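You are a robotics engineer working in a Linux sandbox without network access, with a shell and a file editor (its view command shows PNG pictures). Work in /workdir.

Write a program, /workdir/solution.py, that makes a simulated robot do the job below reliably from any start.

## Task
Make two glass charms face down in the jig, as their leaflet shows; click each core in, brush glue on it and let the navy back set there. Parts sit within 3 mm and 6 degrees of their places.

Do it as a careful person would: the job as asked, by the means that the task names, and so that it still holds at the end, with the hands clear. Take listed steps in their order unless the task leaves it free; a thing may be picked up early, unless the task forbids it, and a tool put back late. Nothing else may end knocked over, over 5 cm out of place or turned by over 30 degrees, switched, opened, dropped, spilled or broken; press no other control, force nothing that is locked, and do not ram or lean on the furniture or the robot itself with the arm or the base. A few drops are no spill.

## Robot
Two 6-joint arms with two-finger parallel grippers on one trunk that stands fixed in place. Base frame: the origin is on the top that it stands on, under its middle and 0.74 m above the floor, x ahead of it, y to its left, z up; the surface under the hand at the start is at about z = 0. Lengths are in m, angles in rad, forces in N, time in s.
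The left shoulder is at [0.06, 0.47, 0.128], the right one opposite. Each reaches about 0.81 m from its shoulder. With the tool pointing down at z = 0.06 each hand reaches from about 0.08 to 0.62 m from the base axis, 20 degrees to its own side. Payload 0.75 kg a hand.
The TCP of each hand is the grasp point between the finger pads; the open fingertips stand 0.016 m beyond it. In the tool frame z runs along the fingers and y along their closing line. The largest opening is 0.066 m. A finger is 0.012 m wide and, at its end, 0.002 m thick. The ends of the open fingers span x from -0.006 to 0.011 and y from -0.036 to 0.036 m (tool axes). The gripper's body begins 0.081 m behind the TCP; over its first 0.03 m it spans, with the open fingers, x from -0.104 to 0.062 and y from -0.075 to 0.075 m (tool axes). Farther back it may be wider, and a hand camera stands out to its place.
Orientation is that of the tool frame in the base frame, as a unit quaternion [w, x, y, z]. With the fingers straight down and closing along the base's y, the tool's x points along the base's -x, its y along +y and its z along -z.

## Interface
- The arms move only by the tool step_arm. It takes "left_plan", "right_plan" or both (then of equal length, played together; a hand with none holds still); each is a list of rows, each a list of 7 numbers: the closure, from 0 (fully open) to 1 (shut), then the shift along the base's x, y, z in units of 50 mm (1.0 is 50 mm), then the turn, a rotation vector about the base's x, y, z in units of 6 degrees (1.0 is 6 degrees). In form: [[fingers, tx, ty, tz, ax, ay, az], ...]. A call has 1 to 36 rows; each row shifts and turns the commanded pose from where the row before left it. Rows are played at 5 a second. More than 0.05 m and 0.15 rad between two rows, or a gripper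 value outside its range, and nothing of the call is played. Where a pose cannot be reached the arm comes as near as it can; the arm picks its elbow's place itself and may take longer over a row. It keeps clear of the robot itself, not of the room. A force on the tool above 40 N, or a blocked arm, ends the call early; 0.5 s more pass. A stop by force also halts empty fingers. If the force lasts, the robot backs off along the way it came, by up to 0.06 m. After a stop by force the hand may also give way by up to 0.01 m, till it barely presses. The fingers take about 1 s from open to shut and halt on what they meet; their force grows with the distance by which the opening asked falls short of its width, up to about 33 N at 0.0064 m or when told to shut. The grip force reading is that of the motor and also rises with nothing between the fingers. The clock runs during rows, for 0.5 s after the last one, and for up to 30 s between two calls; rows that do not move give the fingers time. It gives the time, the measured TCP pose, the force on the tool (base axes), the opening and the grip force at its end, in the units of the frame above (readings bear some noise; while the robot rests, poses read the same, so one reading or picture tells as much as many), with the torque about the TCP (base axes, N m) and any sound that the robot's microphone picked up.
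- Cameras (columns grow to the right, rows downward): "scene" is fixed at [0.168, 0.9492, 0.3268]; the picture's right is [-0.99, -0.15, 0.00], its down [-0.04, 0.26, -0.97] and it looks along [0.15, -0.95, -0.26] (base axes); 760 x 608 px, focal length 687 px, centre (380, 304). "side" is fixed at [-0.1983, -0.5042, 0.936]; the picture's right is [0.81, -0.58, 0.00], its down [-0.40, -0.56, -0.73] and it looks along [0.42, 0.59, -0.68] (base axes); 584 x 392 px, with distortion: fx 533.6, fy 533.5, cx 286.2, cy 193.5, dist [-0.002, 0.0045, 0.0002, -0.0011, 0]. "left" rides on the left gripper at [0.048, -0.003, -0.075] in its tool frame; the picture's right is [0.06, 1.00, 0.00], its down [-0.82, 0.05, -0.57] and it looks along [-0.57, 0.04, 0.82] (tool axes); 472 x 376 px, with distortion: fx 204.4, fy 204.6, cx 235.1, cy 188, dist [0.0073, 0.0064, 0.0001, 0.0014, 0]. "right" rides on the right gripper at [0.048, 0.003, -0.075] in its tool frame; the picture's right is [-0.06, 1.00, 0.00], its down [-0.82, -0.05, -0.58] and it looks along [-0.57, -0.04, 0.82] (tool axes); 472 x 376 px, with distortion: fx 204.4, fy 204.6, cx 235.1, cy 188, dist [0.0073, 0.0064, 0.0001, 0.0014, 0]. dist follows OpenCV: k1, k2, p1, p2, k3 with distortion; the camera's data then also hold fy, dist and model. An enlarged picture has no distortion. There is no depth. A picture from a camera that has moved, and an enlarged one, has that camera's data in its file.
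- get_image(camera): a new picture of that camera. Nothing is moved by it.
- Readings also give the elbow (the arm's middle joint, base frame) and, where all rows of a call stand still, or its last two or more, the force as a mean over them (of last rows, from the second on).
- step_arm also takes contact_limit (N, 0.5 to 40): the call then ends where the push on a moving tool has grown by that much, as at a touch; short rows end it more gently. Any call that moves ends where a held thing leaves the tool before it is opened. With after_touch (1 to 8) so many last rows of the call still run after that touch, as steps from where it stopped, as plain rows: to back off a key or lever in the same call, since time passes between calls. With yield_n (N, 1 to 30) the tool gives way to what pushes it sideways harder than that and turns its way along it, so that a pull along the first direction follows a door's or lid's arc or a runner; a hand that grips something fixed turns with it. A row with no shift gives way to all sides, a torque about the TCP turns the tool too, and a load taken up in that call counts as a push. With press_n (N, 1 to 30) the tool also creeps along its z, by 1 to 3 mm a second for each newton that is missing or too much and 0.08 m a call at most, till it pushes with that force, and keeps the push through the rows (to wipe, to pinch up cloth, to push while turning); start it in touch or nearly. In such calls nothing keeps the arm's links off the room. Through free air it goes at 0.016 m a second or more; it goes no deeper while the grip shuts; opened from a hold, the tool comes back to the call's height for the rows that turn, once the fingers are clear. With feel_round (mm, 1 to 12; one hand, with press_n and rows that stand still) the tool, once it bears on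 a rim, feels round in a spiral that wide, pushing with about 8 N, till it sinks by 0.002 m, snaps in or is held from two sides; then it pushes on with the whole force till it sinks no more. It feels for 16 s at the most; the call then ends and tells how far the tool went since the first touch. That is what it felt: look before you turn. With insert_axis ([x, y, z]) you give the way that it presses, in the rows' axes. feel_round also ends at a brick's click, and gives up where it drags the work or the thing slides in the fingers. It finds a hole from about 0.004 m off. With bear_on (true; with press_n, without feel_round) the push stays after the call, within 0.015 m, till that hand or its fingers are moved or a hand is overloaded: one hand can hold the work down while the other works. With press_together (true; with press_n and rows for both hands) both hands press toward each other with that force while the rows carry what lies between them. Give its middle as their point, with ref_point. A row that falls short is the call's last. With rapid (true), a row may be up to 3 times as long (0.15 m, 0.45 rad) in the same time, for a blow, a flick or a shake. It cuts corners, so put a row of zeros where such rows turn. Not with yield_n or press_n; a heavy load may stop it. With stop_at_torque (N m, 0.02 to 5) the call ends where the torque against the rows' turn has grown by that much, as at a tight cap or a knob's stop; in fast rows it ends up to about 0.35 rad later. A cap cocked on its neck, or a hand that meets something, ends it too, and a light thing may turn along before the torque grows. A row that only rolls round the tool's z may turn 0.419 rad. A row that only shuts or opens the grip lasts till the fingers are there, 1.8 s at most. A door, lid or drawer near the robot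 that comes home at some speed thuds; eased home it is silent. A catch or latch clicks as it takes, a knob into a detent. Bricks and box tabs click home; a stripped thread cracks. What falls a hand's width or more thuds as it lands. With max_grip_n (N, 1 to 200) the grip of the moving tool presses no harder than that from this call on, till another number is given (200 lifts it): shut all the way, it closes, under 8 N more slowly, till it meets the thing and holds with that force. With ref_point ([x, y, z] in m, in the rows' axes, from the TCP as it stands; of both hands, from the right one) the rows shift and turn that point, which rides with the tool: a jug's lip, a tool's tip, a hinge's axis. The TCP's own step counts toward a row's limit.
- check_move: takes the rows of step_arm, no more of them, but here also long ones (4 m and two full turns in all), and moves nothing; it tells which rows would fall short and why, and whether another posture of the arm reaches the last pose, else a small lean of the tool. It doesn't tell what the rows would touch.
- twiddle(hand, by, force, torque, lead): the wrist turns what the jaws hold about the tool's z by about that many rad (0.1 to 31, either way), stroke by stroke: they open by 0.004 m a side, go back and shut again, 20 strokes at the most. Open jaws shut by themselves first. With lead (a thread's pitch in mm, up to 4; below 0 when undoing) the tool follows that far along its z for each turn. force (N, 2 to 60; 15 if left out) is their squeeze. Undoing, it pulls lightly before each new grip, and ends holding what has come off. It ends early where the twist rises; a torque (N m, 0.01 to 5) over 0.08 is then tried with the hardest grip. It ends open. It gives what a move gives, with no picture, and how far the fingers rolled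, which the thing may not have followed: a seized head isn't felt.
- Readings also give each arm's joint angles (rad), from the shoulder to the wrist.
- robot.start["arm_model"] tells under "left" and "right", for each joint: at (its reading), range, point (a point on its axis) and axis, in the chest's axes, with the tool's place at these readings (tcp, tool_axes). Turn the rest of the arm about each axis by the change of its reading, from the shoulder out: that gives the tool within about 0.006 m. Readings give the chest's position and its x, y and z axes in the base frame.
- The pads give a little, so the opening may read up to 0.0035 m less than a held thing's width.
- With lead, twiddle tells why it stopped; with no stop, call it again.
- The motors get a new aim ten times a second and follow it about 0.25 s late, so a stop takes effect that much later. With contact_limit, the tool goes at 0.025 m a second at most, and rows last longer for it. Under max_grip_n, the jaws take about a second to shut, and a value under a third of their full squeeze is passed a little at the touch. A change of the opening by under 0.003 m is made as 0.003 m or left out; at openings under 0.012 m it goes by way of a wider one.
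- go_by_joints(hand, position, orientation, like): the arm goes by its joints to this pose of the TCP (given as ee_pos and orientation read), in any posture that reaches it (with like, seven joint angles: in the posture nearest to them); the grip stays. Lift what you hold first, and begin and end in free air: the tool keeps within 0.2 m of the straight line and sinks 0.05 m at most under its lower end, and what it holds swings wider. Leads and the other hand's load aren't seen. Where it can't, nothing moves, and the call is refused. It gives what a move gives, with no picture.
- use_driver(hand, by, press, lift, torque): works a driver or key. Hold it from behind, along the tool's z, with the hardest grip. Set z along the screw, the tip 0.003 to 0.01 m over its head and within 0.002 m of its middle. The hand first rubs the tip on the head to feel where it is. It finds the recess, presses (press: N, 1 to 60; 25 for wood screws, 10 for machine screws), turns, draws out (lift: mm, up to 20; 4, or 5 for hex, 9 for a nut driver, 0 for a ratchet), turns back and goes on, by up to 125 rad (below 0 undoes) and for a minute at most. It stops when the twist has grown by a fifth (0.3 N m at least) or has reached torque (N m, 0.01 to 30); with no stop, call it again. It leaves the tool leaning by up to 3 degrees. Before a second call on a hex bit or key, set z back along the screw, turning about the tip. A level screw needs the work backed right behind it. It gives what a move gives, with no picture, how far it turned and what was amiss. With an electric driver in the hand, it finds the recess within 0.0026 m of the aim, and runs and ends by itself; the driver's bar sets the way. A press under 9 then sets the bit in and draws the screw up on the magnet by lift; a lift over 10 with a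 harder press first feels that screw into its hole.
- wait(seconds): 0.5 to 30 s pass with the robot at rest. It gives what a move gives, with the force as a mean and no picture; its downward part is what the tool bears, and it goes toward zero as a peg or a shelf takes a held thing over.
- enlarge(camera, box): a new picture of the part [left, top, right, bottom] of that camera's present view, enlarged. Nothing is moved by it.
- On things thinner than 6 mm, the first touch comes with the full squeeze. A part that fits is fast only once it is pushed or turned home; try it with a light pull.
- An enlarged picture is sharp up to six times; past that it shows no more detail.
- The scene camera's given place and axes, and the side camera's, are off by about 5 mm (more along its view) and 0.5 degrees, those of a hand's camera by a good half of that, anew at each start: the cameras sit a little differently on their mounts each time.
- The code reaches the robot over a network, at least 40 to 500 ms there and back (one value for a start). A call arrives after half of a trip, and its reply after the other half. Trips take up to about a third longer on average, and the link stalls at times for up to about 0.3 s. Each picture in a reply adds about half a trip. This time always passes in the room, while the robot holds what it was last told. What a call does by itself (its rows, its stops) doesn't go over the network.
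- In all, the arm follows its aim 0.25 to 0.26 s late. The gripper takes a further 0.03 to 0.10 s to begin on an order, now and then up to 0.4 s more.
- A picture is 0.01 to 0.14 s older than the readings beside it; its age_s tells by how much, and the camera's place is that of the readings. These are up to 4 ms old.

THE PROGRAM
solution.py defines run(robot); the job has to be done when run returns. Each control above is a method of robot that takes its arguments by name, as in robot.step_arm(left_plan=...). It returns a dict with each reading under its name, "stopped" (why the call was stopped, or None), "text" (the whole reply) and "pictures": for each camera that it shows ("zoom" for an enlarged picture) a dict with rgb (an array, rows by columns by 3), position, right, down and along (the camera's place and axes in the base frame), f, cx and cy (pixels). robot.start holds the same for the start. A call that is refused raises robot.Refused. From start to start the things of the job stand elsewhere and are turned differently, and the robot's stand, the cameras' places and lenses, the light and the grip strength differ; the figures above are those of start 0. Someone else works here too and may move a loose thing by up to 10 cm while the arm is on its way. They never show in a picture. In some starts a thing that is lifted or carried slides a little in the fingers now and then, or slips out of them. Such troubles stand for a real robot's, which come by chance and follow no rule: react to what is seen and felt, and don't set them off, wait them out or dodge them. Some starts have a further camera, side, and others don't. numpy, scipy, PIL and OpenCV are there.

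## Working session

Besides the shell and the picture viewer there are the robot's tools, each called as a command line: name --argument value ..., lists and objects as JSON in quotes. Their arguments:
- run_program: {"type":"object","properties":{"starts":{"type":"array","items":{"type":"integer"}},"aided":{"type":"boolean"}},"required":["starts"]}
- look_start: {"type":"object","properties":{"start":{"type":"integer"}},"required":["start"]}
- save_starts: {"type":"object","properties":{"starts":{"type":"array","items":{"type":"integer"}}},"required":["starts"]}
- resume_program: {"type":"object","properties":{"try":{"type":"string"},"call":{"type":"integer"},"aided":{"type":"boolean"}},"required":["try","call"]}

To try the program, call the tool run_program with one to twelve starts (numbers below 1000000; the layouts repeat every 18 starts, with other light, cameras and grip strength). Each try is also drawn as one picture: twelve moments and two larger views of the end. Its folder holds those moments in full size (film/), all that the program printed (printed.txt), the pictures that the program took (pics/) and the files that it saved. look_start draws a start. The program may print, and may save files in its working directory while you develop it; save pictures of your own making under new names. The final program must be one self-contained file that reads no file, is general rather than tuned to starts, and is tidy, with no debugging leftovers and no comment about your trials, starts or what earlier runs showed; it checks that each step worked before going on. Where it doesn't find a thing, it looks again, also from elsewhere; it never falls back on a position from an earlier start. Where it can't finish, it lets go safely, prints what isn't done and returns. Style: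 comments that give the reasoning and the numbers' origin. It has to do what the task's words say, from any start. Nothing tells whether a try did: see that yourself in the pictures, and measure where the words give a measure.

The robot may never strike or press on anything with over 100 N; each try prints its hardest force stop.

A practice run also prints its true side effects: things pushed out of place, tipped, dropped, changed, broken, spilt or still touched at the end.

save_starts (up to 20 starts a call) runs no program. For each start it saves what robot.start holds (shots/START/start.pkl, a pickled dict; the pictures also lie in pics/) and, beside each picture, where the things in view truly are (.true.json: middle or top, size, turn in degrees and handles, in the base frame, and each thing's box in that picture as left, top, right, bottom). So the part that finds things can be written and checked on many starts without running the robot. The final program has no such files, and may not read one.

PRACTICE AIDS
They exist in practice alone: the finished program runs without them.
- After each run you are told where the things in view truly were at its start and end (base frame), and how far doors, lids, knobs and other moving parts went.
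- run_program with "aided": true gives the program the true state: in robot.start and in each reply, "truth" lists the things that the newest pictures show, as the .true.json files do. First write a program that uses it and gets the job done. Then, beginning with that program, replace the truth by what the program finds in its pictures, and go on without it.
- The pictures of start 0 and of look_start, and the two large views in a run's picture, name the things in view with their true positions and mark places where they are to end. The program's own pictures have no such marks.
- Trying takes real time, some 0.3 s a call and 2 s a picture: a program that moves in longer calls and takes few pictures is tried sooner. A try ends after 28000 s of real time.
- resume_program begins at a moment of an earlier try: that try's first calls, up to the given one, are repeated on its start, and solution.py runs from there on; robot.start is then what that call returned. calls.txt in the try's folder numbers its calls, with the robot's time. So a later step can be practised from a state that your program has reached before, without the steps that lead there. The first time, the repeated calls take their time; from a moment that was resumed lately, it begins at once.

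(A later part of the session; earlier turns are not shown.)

```bash
cd /workdir && cat src/40_arm.py src/50_room.py
```

```text
# ---------------------------------------------------------------- the arm

class Trouble(Exception):
    """Something went otherwise than planned."""


class Dropped(Trouble):
    """The held thing has left the fingers."""


class Lost(Trouble):
    """A trouble that trying again won't mend."""


class Missing(Trouble):
    """A thing isn't where it was last seen."""


def read_pose(reply, hand):
    return Pose(Rotation.from_quat(np.roll(reply[hand + "_orientation"], -1)).as_matrix(),
                reply[hand + "_ee_pos"])


class Arm:
    """The left arm. The poses that go in and out are true ones, not the motors' readings."""
    OPEN = 66 * MM
    GRID = 0.1 * MM      # the commanded position is kept to this step, so rows are whole steps

    def __init__(self, robot):
        self.robot, self.model, self.closure = robot, Model(robot.start), 0.0
        self.chain, self.snaps = self.model.chain, 0
        # What each joint loses when it turns round (rad); a first figure that each lift corrects.
        self.slack = np.array([0, 27, 15, 0, 7, 0]) * 1e-3
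        self.take(robot.start)

    def take(self, reply):
        self.reply, self.gap = reply, reply["left_finger_gap"]
        self.snaps += "snap" in str(reply.get("heard"))
        self.q = self.chain.refined(read_pose(reply, "left"),
                                    np.array(reply["left_joint angles"])[self.chain.used])

    @property
    def hand(self):
        return self.model.hand(self.q)

    def outward(self, point):
        """The heading from the shoulder to a point."""
        away = point - self.chain.points[0]
        return np.arctan2(away[1], away[0])

    def angles(self, goal, elbow=0.55):
        """The readings that belong to a pose with the elbow up, or None if it is out of reach.

        A nearly straight elbow or wrist can't set the hand finely and makes the force reading wild.
        """
        heading = self.outward(goal.p)
        roll = np.arctan2(-goal.R[0, 1], goal.R[1, 1]) - heading
        q = self.chain.inverse(self.model.foot.inverse() @ goal, [-heading, 0.2, 1.5, 0, 1.4, wrap(roll)])
        if q is None:
            return None
        q = wrap(q - self.model.offsets)
        in_range = (q > self.chain.low + 0.08).all() and (q < self.chain.high - 0.08).all()
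        return q if in_range and q[2] > elbow and q[4] > 0.25 else None

    def play(self, poses, turning=True, **options):
        """Rows that lead from the first of these commanded poses through the others."""
        places = np.round(np.array([pose.p - poses[0].p for pose in poses]) / self.GRID) * self.GRID
        rows = [[self.closure, *(shift / (50 * MM)), *(turning * turn_between(a.R, b.R) / (6 * DEG))]
                for shift, a, b in zip(np.diff(places, axis=0), poses, poses[1:])]
        for first in range(0, len(rows), 36):
            try:
                self.take(self.robot.step_arm(left_plan=np.array(rows[first:first + 36]).tolist(), **options))
            except self.robot.Refused as refusal:
                raise Trouble(f"a move was refused: {refusal}")
            if "left the tool" in (self.reply["stopped"] or ""):
                raise Dropped("the held thing has left the fingers")
            if self.reply["stopped"]:
                return False
        return True

    def shift(self, *legs, **options):
        """Moves without turning; each leg is a shift and the number of rows for it."""
        steps = [np.zeros(3)] + [np.asarray(by) / rows for by, rows in legs for _ in range(rows)]
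        return self.play([Pose(p=p) for p in np.cumsum(steps, 0)], False, **options)

    def follow(self, way):
        """Goes through these joint angles, in rows of some 35 mm and 0.125 rad at most."""
        poses = [self.chain.forward(way[0])]
        for a, b in zip(way, way[1:]):
            fine = [self.chain.forward(q) for q in np.linspace(a, b, 9)]
            rows = 8 * max(max(np.linalg.norm(v.p - u.p) / 0.035, np.linalg.norm(turn_between(u.R, v.R)) / 0.125)
                           for u, v in zip(fine, fine[1:]))
            poses += [self.chain.forward(q) for q in np.linspace(a, b, int(rows) + 2)[1:]]
        if not self.play(poses):
            raise Trouble("the arm was stopped on its way: " + str(self.reply["stopped"]))
        if np.linalg.norm(self.chain.forward(self.q).p - poses[-1].p) > 0.05:
            raise Trouble("the arm fell short")

    def open(self, gap=OPEN, rows=3):
        self.closure = 1 - gap / self.OPEN
        self.shift((np.zeros(3), rows))

    def shut(self, force):
        self.closure = 1.0
        self.shift((np.zeros(3), 1), max_grip_n=force)

    def look(self, point=None, width=None):
        """A picture: the whole of it, or so wide a stretch around a point."""
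        if point is None:
            reply = self.robot.get_image(camera="left")
        else:
            whole = self.robot.start["pictures"]["left"]
            size = np.array(np.shape(whole["rgb"])[1::-1], float)
            local = self.model.camera(self.q).inverse() @ point
            box = size * np.clip(whole["f"] * width / local[2] / size[1], 1 / 6, 1)
            middle = [whole["cx"], whole["cy"]] + whole["f"] * local[:2] / local[2]
            corner = np.clip(middle - box / 2, 0, size - box)
            reply = self.robot.enlarge(camera="left", box=np.r_[corner, corner + box].tolist())
        return View(next(iter(reply["pictures"].values())), self.model, self.q, self.gap)

    def come_down(self, by):
        """Shifts by this much, ending in a slow, slanted descent.

        The joints stick anywhere within some millimetres of their command. Coming from the
        same side each time, with every joint still moving, they stop within about 0.4 mm.
        """
        sideways = unit(np.cross(Z, self.hand.p - self.chain.points[0]))
        run_up = 20 * MM * Z + 7 * MM * sideways
        last = 3 * MM * unit(run_up)
        if not self.shift((by + run_up, 2), (last - run_up, 3), (-last, 12), (np.zeros(3), 3)):
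            raise Trouble("the hand met something: " + str(self.reply["stopped"]))

    def settle(self, point, place, within):
        """Brings a point of the hand down to a place, as often as it takes; returns the last miss."""
        # The first descent can end 5 mm low, so it stops well above.
        self.come_down(place + 7 * MM * Z - self.hand @ point)
        free = self.reply["left_contact_force"][2]
        for attempt in range(15):
            # Later misses are mostly scatter, so they are only partly made up for.
            self.come_down((place - self.hand @ point) * (1 if attempt < 2 else 0.6))
            miss = place - self.hand @ point
            if np.linalg.norm(miss / within) < min(1.1 + 0.1 * attempt, 1.6):
                return miss
            # In free air this reading scatters by 2 N.
            if miss[2] < -1.5 * MM and self.reply["left_contact_force"][2] > free + 7:
                raise Trouble("the hand rests on something")
        raise Trouble("the hand doesn't come to rest at its place")

    def rise(self, by):
        """Goes straight up after a descent.

        Left alone, the wrist would start before the stickier shoulder and elbow and drag the
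        fingertips 5 mm sideways. So each joint's slack is taken up first, the shoulder's
        with a little to spare: by itself it lifts nearly straight.
        """
        start, q = self.chain.forward(self.q), self.q
        way = [q]
        for height in np.linspace(0, by, 2 + int(by / (6 * MM)))[1:]:
            step = self.chain.inverse(start.shifted(height * Z), way[-1])
            if step is None:
                break
            way.append(step)
        sense = np.sign(way[-1] - q)
        slack = sense * (self.slack + [0, 0.004, 0, 0, 0, 0])
        way = [q, q + slack / 2] + [step + slack for step in way]
        if not self.play([self.chain.forward(step) for step in way]):
            raise Trouble("the hand was held back: " + str(self.reply["stopped"]))
        lost = np.clip((way[-1] - self.q) * sense, self.slack / 2, self.slack * 1.5)
        self.slack += 0.3 * (lost - self.slack)


# ---------------------------------------------------------------- knowing the room

# Places and leans of the tool from which the hand camera sees the whole work top.
SURVEY = [(0.28, 0.08, 0.24, 0), (0.17, 0.10, 0.25, 0), (0.19, 0.30, 0.25, 0),
          (0.30, 0.36, 0.25, 0), (0.39, 0.33, 0.25, 10), (0.35, 0.10, 0.25, 15)]
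TOP_LOW, TOP_HIGH = (0.02, -0.24), (0.62, 0.62)
# Looks at the jig: headings and leans that turn each wrist joint over a wide range, and distances
# from which it fills the picture. The close ones come last, when the errors are roughly known.
JIG_LOOKS = [(0, -15, 0.21), (-90, -20, 0.21), (-140, 5, 0.21), (-170, -20, 0.19), (-100, 10, 0.21),
             (-45, -25, 0.19), (5, 10, 0.21), (50, -20, 0.19), (90, 0, 0.19), (20, -5, 0.16),
             (-50, 10, 0.18), (-70, -5, 0.15)]


class Block:
    """Something standing on the table: a rectangle with a rounded border, up to a height."""

    def __init__(self, pose, half, radius, top):
        self.back, self.half, self.radius, self.top = pose.inverse(), np.array(half) * MM, radius * MM, top * MM

    def distance(self, points):
        local = self.back @ points
        beside = np.linalg.norm((np.abs(local[..., :2]) - self.half).clip(0), axis=-1) - self.radius
        return np.maximum(beside, local[..., 2] - self.top)


class Slope:
    """The leaflets, which stand in a row and lean back by 32 degrees."""

    def __init__(self, foot):
        self.foot, self.out = foot.p, foot.R @ [-np.cos(32 * DEG), 0, np.sin(32 * DEG)]

    def distance(self, points):
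        return (points - self.foot) @ self.out


def clearance(obstacles, points):
    return min(obstacle.distance(points).min() for obstacle in obstacles)


class Routes:
    """The easiest ways for a disc that is slid over a top, from its place to all others."""
    STEP = 3 * MM

    def __init__(self, start, radius, firm, yielding):
        line = np.arange(-0.2, 0.62, self.STEP)
        self.points = np.stack(np.meshgrid(line, line, [start[2]], indexing="ij"), -1)[:, :, 0]

        def room(obstacles, height):
            free = np.min([obstacle.distance(self.points + height * Z) for obstacle in obstacles], 0) > 0
            return (distance_transform_edt(free) - distance_transform_edt(~free)) * self.STEP

        # It keeps on its top and off what is firm; where it must, it shoves aside what yields.
        # The gripper's body likes to keep away from what is tall.
        cost = (1 + 1e4 * ((room(firm, 2 * MM) < radius) | (room(firm, -2 * MM) > -8 * MM))
                + ((radius + 10 * MM - room(firm + yielding, 2 * MM)).clip(0) / (3 * MM)) ** 2
                + ((0.15 - room(firm + yielding, 0.11)).clip(0) / 0.03) ** 2)
        self.total = np.full(cost.shape, np.inf)
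        self.total[self.cell(start)] = 0
        for _ in range(sum(cost.shape)):
            self.total = np.minimum(self.total, cv2.erode(self.total, None) + cost)

    def cell(self, place):
        return tuple(np.round((place - self.points[0, 0])[:2] / self.STEP).astype(int))

    def effort(self, end):
        return self.total[self.cell(end)]

    def way(self, end):
        """Places some 15 mm apart, the last one being the end."""
        cells = [self.cell(end)]
        while self.total[cells[-1]] > 0:
            i, j = cells[-1]
            cells.append(min(((i + a, j + b) for a in (0, -1, 1) for b in (0, -1, 1)), key=lambda c: self.total[c]))
        smooth = gaussian_filter1d(self.points[tuple(np.transpose(cells))], 2, axis=0, mode="nearest")
        return np.vstack([smooth[4:-2:4][::-1], end])


class Calibration:
    """Learns the arm's errors, and where the jig and the boards lie, from their edges in pictures."""

    def __init__(self, model):
        self.model, self.x = model, np.zeros(len(Model.SPREAD))
        self.first, self.edges, self.fingers = [], [], []

    def add_thing(self, guess):
        self.first.append(guess)
        self.x = np.r_[self.x, 0, 0, 0]
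        return len(self.first) - 1

    def pose(self, thing, x=None):
        along, across, yaw = (self.x if x is None else x)[len(Model.SPREAD):].reshape(-1, 3)[thing]
        return self.first[thing].nudged(np.array([along, across, 0, 0, 0, yaw]))

    def misfit(self, x):
        self.model.set(x)
        # The arm's own scatter blurs the things' edges, but not the fingers'.
        return np.concatenate([m.misfit(self.pose(thing, x).inverse() @ m.view.camera) / 3
                               for thing, m in self.edges] + [m.misfit(self.model.mount) for m in self.fingers])

    def adjust(self, softness, rounds=3):
        """Fits all edges so far; returns their median misfit."""
        sigma = np.r_[Model.SPREAD, [0.03, 0.03, 0.1] * len(self.first)]
        self.x = least_squares(self.misfit, sigma, softness, self.x, rounds)
        return np.median(np.abs(self.misfit(self.x)))

    def add_view(self, thing, view, outline, guess, doubt):
        fit = Fit([view], outline, guess, doubt)
        if fit.support > 0.6:
            self.edges.append((thing, fit.matches[0]))
        return fit.support > 0.6

    def add_fingers(self, view):
        for reach in (16, 8, 4, 2.5):
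            self.fingers = [Matches(view, self.model.mount, finger_outline(view.gap), reach, masked=False)]
            self.adjust(reach / 4, 2)
```

```bash
cd /workdir && cat src/60_bench.py
```

```text
# ---------------------------------------------------------------- the bench

SIDES = (1, -1)     # the left and the right nest, each with its board
SIDE_NAMES = {1: "left", -1: "right"}
HOVER = 35 * MM


def note(*_): pass  # dev
class Bench:
    """The left arm, what it knows of the things on the table, and its ways between them."""

    def __init__(self, robot):
        self.robot, self.arm = robot, Arm(robot)
        self.jig, self.leaflet, self.boards = None, None, {}
        self.table_edge = flat(-1, 0, 0)                # it is looked for only if it is needed
        self.stacks = {side: [] for side in SIDES}      # what lies on each nest
        self.lying = {}                                 # (part, side): where it was last seen
        self.unsure = set()                             # those of them that need a close look
        self.brush = None                               # its pose in the tool frame while it is held
        self.flowers = None                             # the print of a back that lay on its stand

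    def nest(self, side, jig=None):
        return (jig or self.jig) @ flat(0, side * NEST_Y, NEST_TOP)

    def stand(self, disc, side):
        return self.boards[side] @ Pose(p=disc.place(side))

    def on_stand(self, disc, side):
        pose = self.lying.get((disc, side))
        return pose is not None and np.linalg.norm(pose.p - self.stand(disc, side).p) < 8 * MM

    def fixed(self):
        """What can't be moved, beginning with the table, the trunk with its foot, and the arm's own foot."""
        found = [Block(self.table_edge @ flat(1, 0, 0), (1000, 1000), 0, 0), Block(Pose(), (0, 0), 28, 1000),
                 Block(Pose(), (0, 0), 55, 85), Block(flat(*self.arm.chain.points[0][:2], 0), (0, 0), 70, 170)]
        if self.leaflet:
            found.append(Slope(self.leaflet))
        if self.jig:
            found += [Block(self.jig, (40, 80), 0, 12), Block(self.jig, (12, 104), 0, 7)]
            for side in SIDES:
                found.append(Block(self.nest(side), (0, 0), 30, 0))
                found += [Block(self.nest(side).shifted(self.jig.R @ pin), (0, 0), 2, 6) for pin in PINS]
                if self.stacks[side]:
                    found.append(Block(self.nest(side), (0, 0), 21.5, 7.8))
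        return found

    def fixtures(self):
        """All that stands on the table, but for the loose parts."""
        found = self.fixed()
        for side, board in self.boards.items():
            found.append(Block(board, (107.5, 70), 0, 8))
            found += [Block(self.stand(disc, side), (0, 0), 16.3 if disc is GLASS else 12, 0) for disc in DISCS]
            if side > 0:
                found.append(Block(board @ SAMPLE_ON_BOARD, (0, 0), 25, 25))
            else:
                found.append(Block(board @ BRUSH_ON_BOARD, (0, 0), 19, 46))
                if self.brush is None:
                    found.append(Block(board @ BRUSH_ON_BOARD, (0, 0), 12, 124))
        return found

    def obstacles(self, but=None):
        return self.fixtures() + [Block(pose, (0, 0), part.radius / MM, part.height / MM)
                                  for (part, side), pose in self.lying.items() if (part, side) != but]

    # -------- moving about

    def raised(self, pose, height):
        """The angles for a pose lifted to a height, leaning outward as far as the reach needs, or None."""
        axis = unit(np.cross(pose.p - self.arm.chain.points[0], Z))
        for lean in np.arange(0, 41, 4) * DEG:
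            q = self.arm.angles(Pose(turn(axis * lean) @ pose.R, (*pose.p[:2], max(height, pose.p[2]))))
            if q is not None:
                return q
        return None

    def go(self, goal):
        """Up, across and down to a pose in free air, over the lowest way that is clear."""
        arm, obstacles = self.arm, self.obstacles()
        points = np.vstack([finger_points(arm.gap), BODY_POINTS])
        if self.brush:
            points = np.vstack([points, self.brush @ (np.linspace(BRUSH_TIP, BRUSH_TOP, 12)[:, None] * Z)])
        start = arm.hand
        # Near the trunk or the leaflet the hand has no room to turn; then it does so closer to its shoulder.
        roomy = arm.chain.points[0] * [1, 1, 0] + [0.11, -0.22, 0]
        for detour in ([], [Pose(start.R, roomy), Pose(goal.R, roomy)]):
            for height in (0.06, 0.09, 0.13, 0.17, 0.21, 0.26):
                up = [arm.q] + [self.raised(start, z) for z in np.arange(height, start.p[2], -0.04)[::-1]]
                down = [self.raised(goal, z) for z in [*np.arange(height, goal.p[2], -0.04), 0]]
                across = [up[-1]] + [self.raised(pose, height) for pose in detour] + [down[0]]
                if any(q is None for q in up + across + down):
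                    continue
                room = [clearance(obstacles, arm.model.hand(q) @ points)
                        for a, b in zip(across, across[1:]) for q in np.linspace(a, b, 25)]
                # The arm trails and sags by up to 15 mm on its way.
                if min(room) > max(min(25 * MM, room[0] - 3 * MM, room[-1] - 3 * MM), 15 * MM):
                    return arm.follow(up + across[1:-1] + down)
        raise Trouble("there is no clear way")

    def hover(self, goal):
        """Comes to rest at a pose; a second short move takes out the first one's 2 degrees of lag."""
        arm, above = self.arm, goal.shifted(10 * MM * Z)
        if arm.angles(above) is None:
            raise Trouble("a place is out of reach")
        if np.linalg.norm(arm.hand.p - goal.p) > 0.04 or np.linalg.norm(turn_between(arm.hand.R, goal.R)) > 0.3:
            self.go(above)
        arm.follow([arm.q, arm.angles(above)])
        arm.come_down(goal.p - arm.hand.p)

    def possible(self, goal, gap, obstacles, margin, elbow=0.7):
        """Whether the hand can come down to this pose, with the fingers clear by a margin."""
        if clearance(obstacles, goal @ finger_points(gap)) < margin or clearance(obstacles, goal @ BODY_POINTS) < 16 * MM:
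            return False
        return (self.arm.angles(goal, elbow) is not None
                and self.arm.angles(goal.shifted((HOVER + 15 * MM) * Z)) is not None)

    def orientations(self, place, swing=0):
        """Headings and leans for the tool at a place, the easiest first."""
        heading = self.arm.outward(place) + swing * DEG
        options = sorted(((yaw, lean) for yaw in range(-180, 180, 15) for lean in range(-35, 46, 5)),
                         key=lambda o: abs(o[0]) / 40 + abs(o[1]) / 5)
        return [(heading + yaw * DEG, lean * DEG) for yaw, lean in options]

    def look_at(self, place, width, swing=0):
        """A picture of so wide a stretch, from as near and as straight above as there is room for."""
        arm, obstacles = self.arm, self.obstacles()
        if arm.closure:
            arm.open(rows=2)
        for distance in width / 2 + np.array([0, 0.04, 0.09]):
            for yaw, lean in self.orientations(place, swing):
                R = pointing(yaw, lean)
                goal = Pose(R, place - R @ (FINGERTIPS + distance * Z))
                if (clearance(obstacles, goal @ np.vstack([finger_points(arm.OPEN), BODY_POINTS])) > 20 * MM
                        and arm.angles(goal, 0.75) is not None):
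                    self.go(goal)
                    return arm.look(place, width)
        raise Trouble("there is no room to look at a place")

    # -------- getting to know the table

    def prepare(self):
        """Parks the right arm, learns the left arm's errors and finds the things."""
        right = read_pose(self.robot.start, "right").p
        if right[1] > -0.3:
            way = np.array([0.33, -0.40, 0.26]) - right
            rows = int(np.linalg.norm(way) / 0.03) + 1
            self.robot.step_arm(right_plan=[[0, *(way / rows / (50 * MM)).tolist(), 0, 0, 0]] * rows)
        self.arm.open(rows=1)
        views = self.survey()
        calibration = Calibration(self.arm.model)
        self.learn_at_jig(calibration, views)
        # The boards lie far apart, so they show how the arm's foot is tilted.
        things = {side: calibration.add_thing(self.find_board(views, side, DISCS)) for side in SIDES}
        for view in views:
            for thing, outline in [(0, jig_outline)] + [(thing, board_outline) for thing in things.values()]:
                if np.linalg.norm(view.camera.p - calibration.pose(thing).p) < 0.45:
                    calibration.add_view(thing, view, outline, calibration.pose(thing), spread(2, 2, 0.7, 1))
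        calibration.adjust(2, 2)
        # Edges are found to a few tenths of a pixel; a larger misfit means a wrong model.
        if calibration.adjust(0.3) > 0.3:
            raise Trouble("the pictures of the jig and the boards don't agree")
        self.jig = calibration.pose(0)
        self.boards = {side: calibration.pose(thing) for side, thing in things.items()}
        self.lying = {(disc, side): self.stand(disc, side) for disc in DISCS for side in SIDES}
        note("cal", calibration.x, self.jig.R, self.jig.p)  # dev
        self.find_leaflet(views)
        self.find_bezels(views)
        note("state", self)  # dev

    def survey(self):
        views = []
        for x, y, z, lean in SURVEY:
            self.go(Pose(pointing(0, lean * DEG), (x, y, z)))
            views.append(self.arm.look())
        return views

    def learn_at_jig(self, calibration, views):
        arm = self.arm
        found = [Map([view], NEST_TOP, TOP_LOW, TOP_HIGH, 4 * MM).match(
            jig_drawing, 0.1, np.arange(-90, 90, 6) * DEG) for view in views]
        self.jig, score = max(found, key=lambda f: f[1])
        if score < 0.55:
            raise Trouble("the jig isn't in sight")
        calibration.add_thing(self.jig)
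        for yaw, lean, distance in JIG_LOOKS:
            middle = self.jig @ (NEST_TOP * Z)
            camera = pointing(self.jig.yaw + yaw * DEG, lean * DEG) @ arm.model.mount.R
            goal = Pose(camera, middle - distance * camera[:, 2]) @ arm.model.mount.inverse()
            if arm.angles(goal) is None:
                continue
            self.go(goal)
            view = arm.look(middle, 0.2)
            guess, _ = Map([view], NEST_TOP, middle - 0.13, middle + 0.13, 1.5 * MM).match(
                jig_drawing, 0.1, self.jig.yaw + np.arange(-12, 13, 3) * DEG)
            if calibration.add_view(0, view, jig_outline, guess, spread(5, 5, 2, 2)):
                calibration.adjust(3, 2)
                self.jig = calibration.pose(0)
        if len(calibration.edges) < len(JIG_LOOKS) / 2:
            raise Trouble("the jig isn't seen well enough")
        calibration.add_fingers(arm.look(arm.hand @ (5 * MM * Z), 0.075))

    def find_board(self, views, side, discs, where=lambda points: True):
        plan = Map(views, 8 * MM, TOP_LOW, TOP_HIGH, 3 * MM)
        board, score = plan.match(board_drawing(side, discs), 0.136, np.arange(-180, 180, 6) * DEG, where(plan.points))
        if score < 0.45:
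            raise Trouble("a board isn't in sight")
        nearest = sorted(views, key=lambda view: np.linalg.norm(view.camera.p - board.p))[:3]
        return Fit(nearest, board_outline, board, spread(3, 0, 0, 2.5)).pose

    def find_boards_again(self):
        """Someone may have moved a board, with what lies on it."""
        views = self.survey()
        for side, old in self.boards.items():
            discs = [disc for disc in DISCS if self.on_stand(disc, side)]
            new = self.find_board(views, side, discs, lambda points: np.linalg.norm(points - old.p, axis=-1) < 0.15)
            # An emptied board looks the same when turned round.
            if abs(wrap(new.yaw - old.yaw)) > np.pi / 2:
                new = new @ flat(0, 0, 0, np.pi)
            print("board", side, (new.p - old.p) * 1e3, round(wrap(new.yaw - old.yaw) / DEG))  # dev
            self.boards[side] = new
            for disc in discs:
                self.lying[disc, side] = self.stand(disc, side)

    def find_leaflet(self, views):
        self.leaflet, score = Map(views, 0, TOP_LOW, TOP_HIGH, 3 * MM).match(
            leaflet_drawing, 0.201, np.arange(-30, 31, 2) * DEG)
        if score < 0.5:
            raise Trouble("the leaflet isn't in sight")

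    def find_ledges(self, place):
        """Poses on the edge of the top at a place, with their x axes pointing inward."""
        if place[2] > 0:
            board = min(self.boards.values(), key=lambda board: np.linalg.norm(board.p - place))
            return [board @ flat(0, 0, BOARD_TOP, quarter * np.pi / 2) @ flat(-out * MM, along * MM, 0)
                    for quarter, (out, half) in enumerate([(107.5, 70), (70, 107.5)] * 2)
                    for along in np.arange(35 - half, half - 34, 10)]
        # The table's near edge is free midway between the trunk and the arm's foot.
        middle = np.array([-0.06, self.arm.chain.points[0][1] / 2, 0])
        plan = Map([self.look_at(middle, 0.22)], 0, middle - [0.12, 0.09, 0], middle + [0.1, 0.09, 0], 1 * MM)
        note("pic")  # dev
        edge, score = plan.match(table_edge_drawing, 0.06, np.arange(-8, 9) * DEG,
                                 np.abs(plan.points[..., 1] - middle[1]) < 2 * MM)
        print("  table edge", edge.p * 1e3, round(edge.yaw / DEG), round(score, 2))  # dev
        if score < 0.6:
            raise Trouble("the table's edge isn't in sight")
        self.table_edge = edge
        return [edge]

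    def unclaimed(self, points, but, apart):
        """Which of these places lie before the leaflet and apart from the round things that are known."""
        known = [pose.p for key, pose in self.lying.items() if key != but]
        known += [self.nest(side).p for side in SIDES if self.stacks[side] or but is None]
        known += [self.boards[1] @ SAMPLE_ON_BOARD.p, self.boards[-1] @ BRUSH_ON_BOARD.p]
        free = (self.leaflet.inverse() @ points)[..., 0] < -15 * MM
        for place in known:
            free &= np.linalg.norm((points - place)[..., :2], axis=-1) > apart
        return free

    def find_bezels(self, views):
        """The two likeliest places; a close look will tell whether bezels lie there."""
        plan = Map(views, 5 * MM, TOP_LOW, TOP_HIGH, 1.5 * MM)
        where, found = self.unclaimed(plan.points, None, 22 * MM), []
        for _ in SIDES:
            found.append(plan.match(bezel_drawing, 0.029, [0], where)[0])
            where &= np.linalg.norm(plan.points - found[-1].p, axis=-1) > 30 * MM
        for side, bezel in zip(SIDES, sorted(found, key=lambda bezel: -bezel.p[1])):
            self.lying[BEZEL, side] = bezel
            self.unsure.add((BEZEL, side))

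    def find_turn(self, part, views, pose, within=180):
        """The pose turned as a bezel's tab or a back's print shows it, or None if they aren't seen.

        The other discs look the same however they are turned.
        """
        if part is BEZEL:
            pose, contrast = find_tab(views, pose, within)
            return pose if contrast > 0.2 else None
        if part is BACK and self.flowers is not None:
            pose, correlation = max((find_print(view, pose, self.flowers, within) for view in views), key=lambda f: f[1])
            print("  print", round(correlation, 2))  # dev
            return pose if correlation > 0.4 else None
        return pose

    def examine(self, part, side, place):
        """Looks at a place from two sides; notes the part's pose if it lies there."""
        views = [self.look_at(place * [1, 1, 0] + 10 * MM * Z, 0.11, swing) for swing in (30, -30)]
        fit = max((fit_resting([view], part, place) for view in views), key=lambda fit: fit.support)
        note("fits", fit)  # dev
        print("  examine", part.name, fit.pose.p * 1e3, round(fit.pose.slant / DEG), round(fit.support, 2), np.array(features(fit.views[0], fit.pose, part.height)))  # dev
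        # Where the turn can't be seen, it most likely is what it was.
        pose = self.find_turn(part, views, fit.pose @ flat(0, 0, 0, self.lying[part, side].yaw - fit.pose.yaw))
        if fit.support < 0.72 or pose is None or not self.unclaimed(pose.p, (part, side), 8 * MM):
            return False
        self.lying[part, side] = pose
        self.unsure.discard((part, side))
        return True

    def search(self, part, side):
        """Looks for a part where it was, then around there, then over the whole work top."""
        last = self.lying[part, side].p * [1, 1, 0]
        if self.examine(part, side, last):
            return
        self.find_boards_again()
        grid = [np.array([x, y, 0]) for x in (0.14, 0.27, 0.40) for y in np.arange(-0.12, 0.53, 0.128)]
        tried = []
        for middle in [self.lying[part, side].p * [1, 1, 0]] + sorted(grid, key=lambda p: np.linalg.norm(p - last)):
            view = self.look_at(middle, 0.22)
            note("pic")  # dev
            plans = [Map([view], z, middle - 0.12, middle + 0.12, 0.7 * MM) for z in (3 * MM, 11 * MM, 20 * MM)]
            scores = np.stack([plan.rings(part.radius) for plan in plans])
            points = np.stack([plan.points for plan in plans])
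            scores *= self.unclaimed(points, (part, side), 10 * MM)
            for _ in range(3):
                for place in tried:
                    scores *= np.linalg.norm((points - place)[..., :2], axis=-1) > 12 * MM
                print("  ring", points.reshape(-1, 3)[scores.argmax()] * 1e3, scores.max().round(2))  # dev
                if scores.max() < 0.5:
                    break
                tried.append(points.reshape(-1, 3)[scores.argmax()])
                if self.examine(part, side, tried[-1]):
                    return
        raise Lost(f"the {SIDE_NAMES[side]} {part.name} is nowhere to be seen")
```

```bash
cd /workdir && sed -n 1,300p src/70_job.py
```

```text
# ---------------------------------------------------------------- the job

class Grasp:
    """How a part is taken: the tool's pose in the part's frame, and the opening to come with.

    The pads' lowest corner reaches `depth` below the part's top.
    """

    def __init__(self, part, yaw, lean, depth, gap):
        R, over = pointing(yaw, lean), max(depth - part.height / 2, min(depth, 2 * MM) / 2)
        self.point, self.gap = grip_point(lean, over), gap
        self.tool = Pose(R, (part.height - depth + over) * Z - R @ self.point)


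def ground(part, pose):
    """The place under a loose part, on the top that its lowest point rests on: a board's or the table's."""
    return np.r_[pose.p[:2], BOARD_TOP * (pose.p[2] - part.radius * np.sin(pose.slant) > BOARD_TOP / 2)]


class Job(Bench):
    """The leaflet's steps."""
    TRIES = 6

    def __init__(self, robot):
        super().__init__(robot)
        self.held = None          # the held part with its side, and its pose in the tool frame
        self.taken_at = None      # the hand's pose when it took what it holds
        self.let_go_at = None     # where the last part left the fingers

    def steps(self):
        """Each step is done for both charms before the next, as on the leaflet."""
        steps = [("finding the things", self.prepare)]
        for part in (BEZEL, GLASS, PICTURE, CORE, BACK):
            if part is BACK:
                steps += [(f"gluing the {SIDE_NAMES[side]} core", self.glue, side) for side in SIDES]
                steps.append(("putting the brush back", self.return_brush))
            for side in SIDES:
                steps.append((f"laying the {SIDE_NAMES[side]} {part.name}", self.add, part, side))
                if part is CORE:
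                    steps.append((f"clicking the {SIDE_NAMES[side]} core in", self.click, side))
        return steps + [("letting the glue set", self.let_set)]

    def carry_out(self):
        steps = self.steps()
        try:
            while steps:
                self.persist(*steps[0][1:])
                steps.pop(0)
                note("state", self)  # dev
            print("Done: both charms are made.")
        except Trouble as trouble:
            print(f"Not done, because {trouble}: {', '.join(step[0] for step in steps)}.")
            self.give_up()

    def give_up(self):
        """Puts what is held back where it came from, and gets the hand out of the way."""
        arm = self.arm
        try:
            if self.brush:
                self.persist(self.return_brush)
            elif self.held:
                self.hover(self.taken_at.shifted(HOVER * Z))
                arm.come_down(self.taken_at.p + 1 * MM * Z - arm.hand.p)
        except Trouble as trouble:
            print(f"What is held can't be put back: {trouble}.")
        for move in (lambda: arm.open(min(arm.gap + 8 * MM, arm.OPEN), 1), lambda: arm.rise(0.1)):
            try:
                move()
            except Trouble as trouble:
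                print(f"On leaving, {trouble}.")

    def persist(self, step, *arguments):
        """Does a step; after a trouble it finds its bearings again and starts the step anew."""
        trouble = None
        for _ in range(self.TRIES):
            try:
                if trouble:
                    self.recover(trouble)
                return step(*arguments)
            except Lost:
                raise
            except Trouble as error:
                trouble = error
                print(f"Trouble: {trouble}.")
                note("trouble", self)  # dev
                if isinstance(trouble, Dropped):
                    self.brush = None
                    if self.held:
                        self.note_release()
        raise trouble

    def note_release(self):
        """What has left the fingers near its nest counts as laid till a look shows otherwise."""
        (part, side), held = self.held
        pose, self.held = self.arm.hand @ held, None
        self.let_go_at = flat(*pose.p[:2], 0, pose.yaw)
        if np.linalg.norm((pose.p - self.nest(side).p)[:2]) < 0.07:
            self.stacks[side].append(part)
            self.unsure.discard((part, side))
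        else:
            self.lying[part, side] = self.let_go_at

    def recover(self, trouble):
        if not (self.held or self.brush) and self.arm.closure == 1:
            self.arm.open(min(self.arm.gap + 8 * MM, self.arm.OPEN), 1)
        if self.arm.hand.p[2] < 0.07:
            self.arm.rise(HOVER)
        if isinstance(trouble, Missing):
            self.find_boards_again()

    # -------- taking a part

    def choose(self, part, side, pose):
        """The easiest grasp that works both where the part lies and over its nest, or None."""
        here, there = self.obstacles(but=(part, side)), self.obstacles(but=(part, side))
        if clearance(here, (pose @ part.points) + 2 * MM * Z) < 0.5 * MM:
            return None     # it lies under something
        depths, spare_height = [part.height / 2 + 2 * MM], 0
        if part is BEZEL:
            here.append(Block(pose @ flat(31 * MM, 0, 0), (5, 0), 7, 8))    # its tab
            depths = [5 * MM, 3.5 * MM]
        elif part is CORE:
            # It is thick enough to be pinched off a bare top, with the fingertips nearly touching that.
            depths, spare_height = depths + [2.2 * MM], 1.5 * MM
        width, nest = 2 * part.radius, self.nest(side)
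        for elbow in (0.9, 0.7):
            for level_depth in depths:
                for yaw, lean in self.orientations(nest.p):
                    # Leaning pads end in a corner, off which a thin disc would roll.
                    depth = level_depth + 4 * MM * abs(np.sin(lean)) * (part is not BEZEL)
                    place = nest.shifted((2 * MM if part is BEZEL else BEZEL_HEIGHT + 1 * MM + depth - part.height) * Z)
                    for spare in (13 * MM, 7 * MM):
                        grasp = Grasp(part, yaw - nest.yaw, lean, depth, width + spare)
                        if (self.possible(pose.shifted(spare_height * Z) @ grasp.tool, grasp.gap, here, 1.5 * MM, elbow)
                                and self.possible(place @ grasp.tool, width + 6 * MM, there, 0.7 * MM, elbow)):
                            return grasp
        return None

    def fingertip_pose(self, places, obstacles, margin):
        """An orientation in which the shut fingers can get to all these places, or None."""
        for yaw, lean in self.orientations(places[0]):
            R = pointing(yaw, lean)
            tip = grip_point(lean, 0) if lean else FINGERTIPS
            if all(self.possible(Pose(R, place - R @ tip), 0, obstacles, margin) for place in places):
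                return R, tip
        return None

    def pull_clear(self, side):
        """Draws a bezel that can't be taken where it lies to a free place, with a fingertip inside it."""
        arm, pose = self.arm, self.lying[BEZEL, side]
        fixtures, obstacles = self.fixtures(), self.obstacles(but=(BEZEL, side))
        start, ring = ground(BEZEL, pose), BEZEL_RADIUS * spokes(24)
        pulls = []
        for distance in np.arange(25, 101, 15) * MM:
            for direction in spokes(32):
                end = flat(*(start + distance * direction), pose.yaw)
                swept = np.linspace(start + 5 * MM * direction, end.p, 8)[:, None] + ring + 10 * MM * Z
                # The round bezel slides off what it only grazes. It has to end on the same level.
                graze = max(1 * MM - clearance(fixtures, swept), 0)
                if (graze < 4 * MM and clearance(obstacles, end @ (BEZEL.points * [1.1, 1.1, 0.5] + 4 * MM * Z)) > 2 * MM
                        and max(clearance(fixtures, point) for point in end @ (0.6 * ring[::3])) < 1 * MM):
                    pulls.append((distance + 15 * graze, distance, direction, end))
        for _, distance, direction, end in sorted(pulls, key=lambda pull: pull[0]):
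            # The fingers cross the bezel's hole before they meet its wall, at half its height.
            way = np.linspace(start, end.p + 14 * MM * direction, int(distance / (7 * MM)) + 3) + 4 * MM * Z
            tool = self.fingertip_pose(way, obstacles, 1.5 * MM)
            if tool is None or self.choose(BEZEL, side, end) is None:
                continue
            R, tip = tool
            print("  pull", distance, direction, "lean", round(180 - Pose(R).slant / DEG))  # dev
            arm.shut(10)
            self.hover(Pose(R, way[0] + HOVER * Z - R @ tip))
            arm.settle(tip, way[0], np.array([3, 3, 1]) * MM)
            self.unsure.add((BEZEL, side))
            # Short legs, each from where the last one truly ended, keep the fingertips off the ground.
            for place in way[1:]:
                arm.shift((place - arm.hand @ tip, 3))
                print("   at", (arm.hand @ tip - place) * 1e3)  # dev
            reached = arm.hand @ tip - 14 * MM * direction
            print("  pulled", (arm.hand @ tip - way[-1]) * 1e3)  # dev
            self.lying[BEZEL, side] = flat(*reached[:2], start[2], pose.yaw)
            arm.shift((-8 * MM * direction, 2))
            arm.rise(HOVER)
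            return self.find_boards_again()     # a board is easily drawn along
        raise Lost(f"the {SIDE_NAMES[side]} bezel can't be reached")

    def slide(self, start, way, twist=0, obstacles=None):
        """Sets both fingertips lightly on a disc's top, leads it through these shifts and turns it.

        Returns the shift that was made.
        """
        arm, start = self.arm, start + 3 * MM * Z
        tool = self.fingertip_pose([start, *(start + way)], obstacles or self.obstacles(), 1 * MM)
        if tool is None:
            raise Lost("there is no room to slide a disc")
        R, tip = tool
        arm.open(18 * MM, 4)
        self.hover(Pose(R, start + 20 * MM * Z - R @ tip))
        arm.settle(tip, start, np.ones(3) * 1.2 * MM)
        arm.shift((np.zeros(3), 8), press_n=3)
        first = arm.hand
        print("  slide from", (arm.hand @ tip - start) * 1e3, "by", way[-1] * 1e3, round(twist / DEG))  # dev
        # The joints first give by some millimetres, so it goes on till the readings show the move.
        for by, share in [(by, 1) for by in way[:-1]] + [(way[-1], 0.8)] * 8:
            left = (by - (arm.hand @ tip - first @ tip)) * [1, 1, 0]
            angle = twist - turn_between(first.R, arm.hand.R)[2]
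            if left @ unit(by) > 0.7 * MM or np.linalg.norm(left) > 2 * MM or (twist and abs(angle) > 1 * DEG):
                shares = np.linspace(0, share, 5 + int(np.linalg.norm(left) / 0.01 + abs(angle) / 0.1))
                arm.play([flat(*(s * left), s * angle) for s in shares], press_n=3)
                print("   slid", (arm.hand @ tip - first @ tip - by) * 1e3, round(turn_between(first.R, arm.hand.R)[2] / DEG, 1))  # dev
        moved = (arm.hand @ tip - first @ tip) * [1, 1, 0]
        arm.rise(HOVER)
        return moved

    def sight(self, part, side, tool, width=0.08, doubt=spread(2.5, 0.7, 0.7)):
        """Hovers over the tool's pose for a part and looks where the part lies exactly."""
        guess = self.lying[part, side]
        if self.arm.closure:
            self.arm.open(rows=2)
        self.hover(tool.shifted(HOVER * Z))
        view = self.arm.look(guess.p, width)
        fit = Fit([view], part.outline, guess, doubt)
        note("fits", fit)  # dev
        print(part.name, side, (fit.pose.p - guess.p) * 1e3, round(fit.support, 2), "yaw", round(np.arctan2(-tool.R[0, 1], tool.R[1, 1]) / DEG), "lean", round(-np.arcsin(tool.R[2, 0]) / DEG))  # dev
        self.unsure.add((part, side))
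        if fit.support < 0.68:
            raise Trouble(f"the {SIDE_NAMES[side]} {part.name} isn't where it was")
        self.lying[part, side] = fit.pose
        return view, fit.pose

    def grip(self, part, side, narrower=0):
        """Shuts the fingers on a part and lifts it. The pads give by about 1 mm."""
        arm = self.arm
        arm.shut(part.force)
        if not -3 * MM - narrower < arm.gap - 2 * part.radius < 1 * MM:
            raise Trouble(f"the fingers didn't close on the {part.name}")
        held = arm.hand.inverse() @ self.lying.pop((part, side))
        held.p[1] = 0       # the fingers centre it
        self.held, self.taken_at = ((part, side), held), arm.hand
        arm.rise(HOVER)

    def fetch(self, part, side):
        for _ in range(3):
            if (part, side) in self.unsure:
                self.search(part, side)
            grasp = self.choose(part, side, self.lying[part, side])
            if grasp:
                break
            if part is not BEZEL:
                return self.fetch_over_edge(part, side)
            self.pull_clear(side)
        else:
            raise Lost(f"the {SIDE_NAMES[side]} bezel can't be taken where it lies")
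        view, pose = self.sight(part, side, self.lying[part, side] @ grasp.tool)
        if part is BACK and self.flowers is None:
            self.flowers = read_print(view, pose)
        self.arm.open(grasp.gap, 1)
        miss = self.arm.settle(grasp.point, pose @ grasp.tool @ grasp.point, np.array([1, 1, 0.6]) * MM)
        note("pick", miss)  # dev
        self.grip(part, side)

    def fetch_over_edge(self, part, side):
        """A card can't be pinched off a bare top, so it is slid part way over the top's edge.

        With its middle 2.8 mm inside, the fingers pass just outside the edge and hold it some
        4 mm beside its widest place. From 7 mm on they would squeeze it out.
        """
        arm, key = self.arm, (part, side)
        pose, gap, inside = self.lying[key], 2 * part.radius + 9 * MM, 2.8 * MM
        start, pinch = ground(part, pose), Pose(pointing(np.pi, 0), np.array([-6.8, 0, -3]) * MM) @ Pose(p=-FINGERTIPS)
        ledges, obstacles = self.find_ledges(start), self.obstacles(but=key)
        # On a board it passes under the other discs; on the table it may have to shove a board aside.
        firm, beside_fingers = (self.fixtures(), obstacles) if start[2] else (self.fixed(), self.fixed())
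        routes = Routes(start, part.radius, firm, obstacles)
        for ledge in sorted(ledges, key=lambda ledge: routes.effort(ledge @ (15 * MM * X))):
            over_nest = self.nest(side) @ flat(*ledge @ (inside * X), pose.yaw).inverse() @ ledge @ pinch
            if self.possible(ledge @ pinch, gap, obstacles, 0.3 * MM, 0.6) and arm.angles(over_nest) is not None:
                break
        else:
            raise Lost(f"the {SIDE_NAMES[side]} {part.name} can't be taken where it lies")
        way = routes.way(ledge @ (15 * MM * X)) - start
        self.unsure.add(key)
        for attempt in range(5):
            # The fingertips press on the half that stays on the top.
            moved = self.slide(pose @ (part.height * Z) + 7 * MM * ledge.R[:, 0], way, 0, beside_fingers)
            self.lying[key] = flat(*(pose.p + moved)[:2], start[2], pose.yaw)
            if attempt == 0 and not start[2]:
                self.find_boards_again()
            view, pose = self.sight(part, side, (ledge @ pinch).shifted(10 * MM * ledge.R[:, 0]), 0.11, spread(5, 0.7, 0.3))
            edge = Fit([view], ledge_outline(BOARD_BORDER if start[2] else TABLE_BORDER), ledge @ Pose(p=(ledge.inverse() @ pose.p) * Y),
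                       np.array([2 * MM, 1e-6, 1e-6, 1e-6, 1e-6, 1 * DEG]), ledge.R)
            note("fits", edge)  # dev
            if edge.support < 0.6:
                raise Trouble("the edge isn't seen clearly")
            ledge = edge.pose
            way = np.array([ledge @ (inside * X) - pose.p]) * [1, 1, 0]
            print("  edge", (ledge.inverse() @ pose.p) * 1e3, round(edge.support, 2))  # dev
            if 0 < (ledge.inverse() @ pose.p)[0] < inside + 1 * MM:
```

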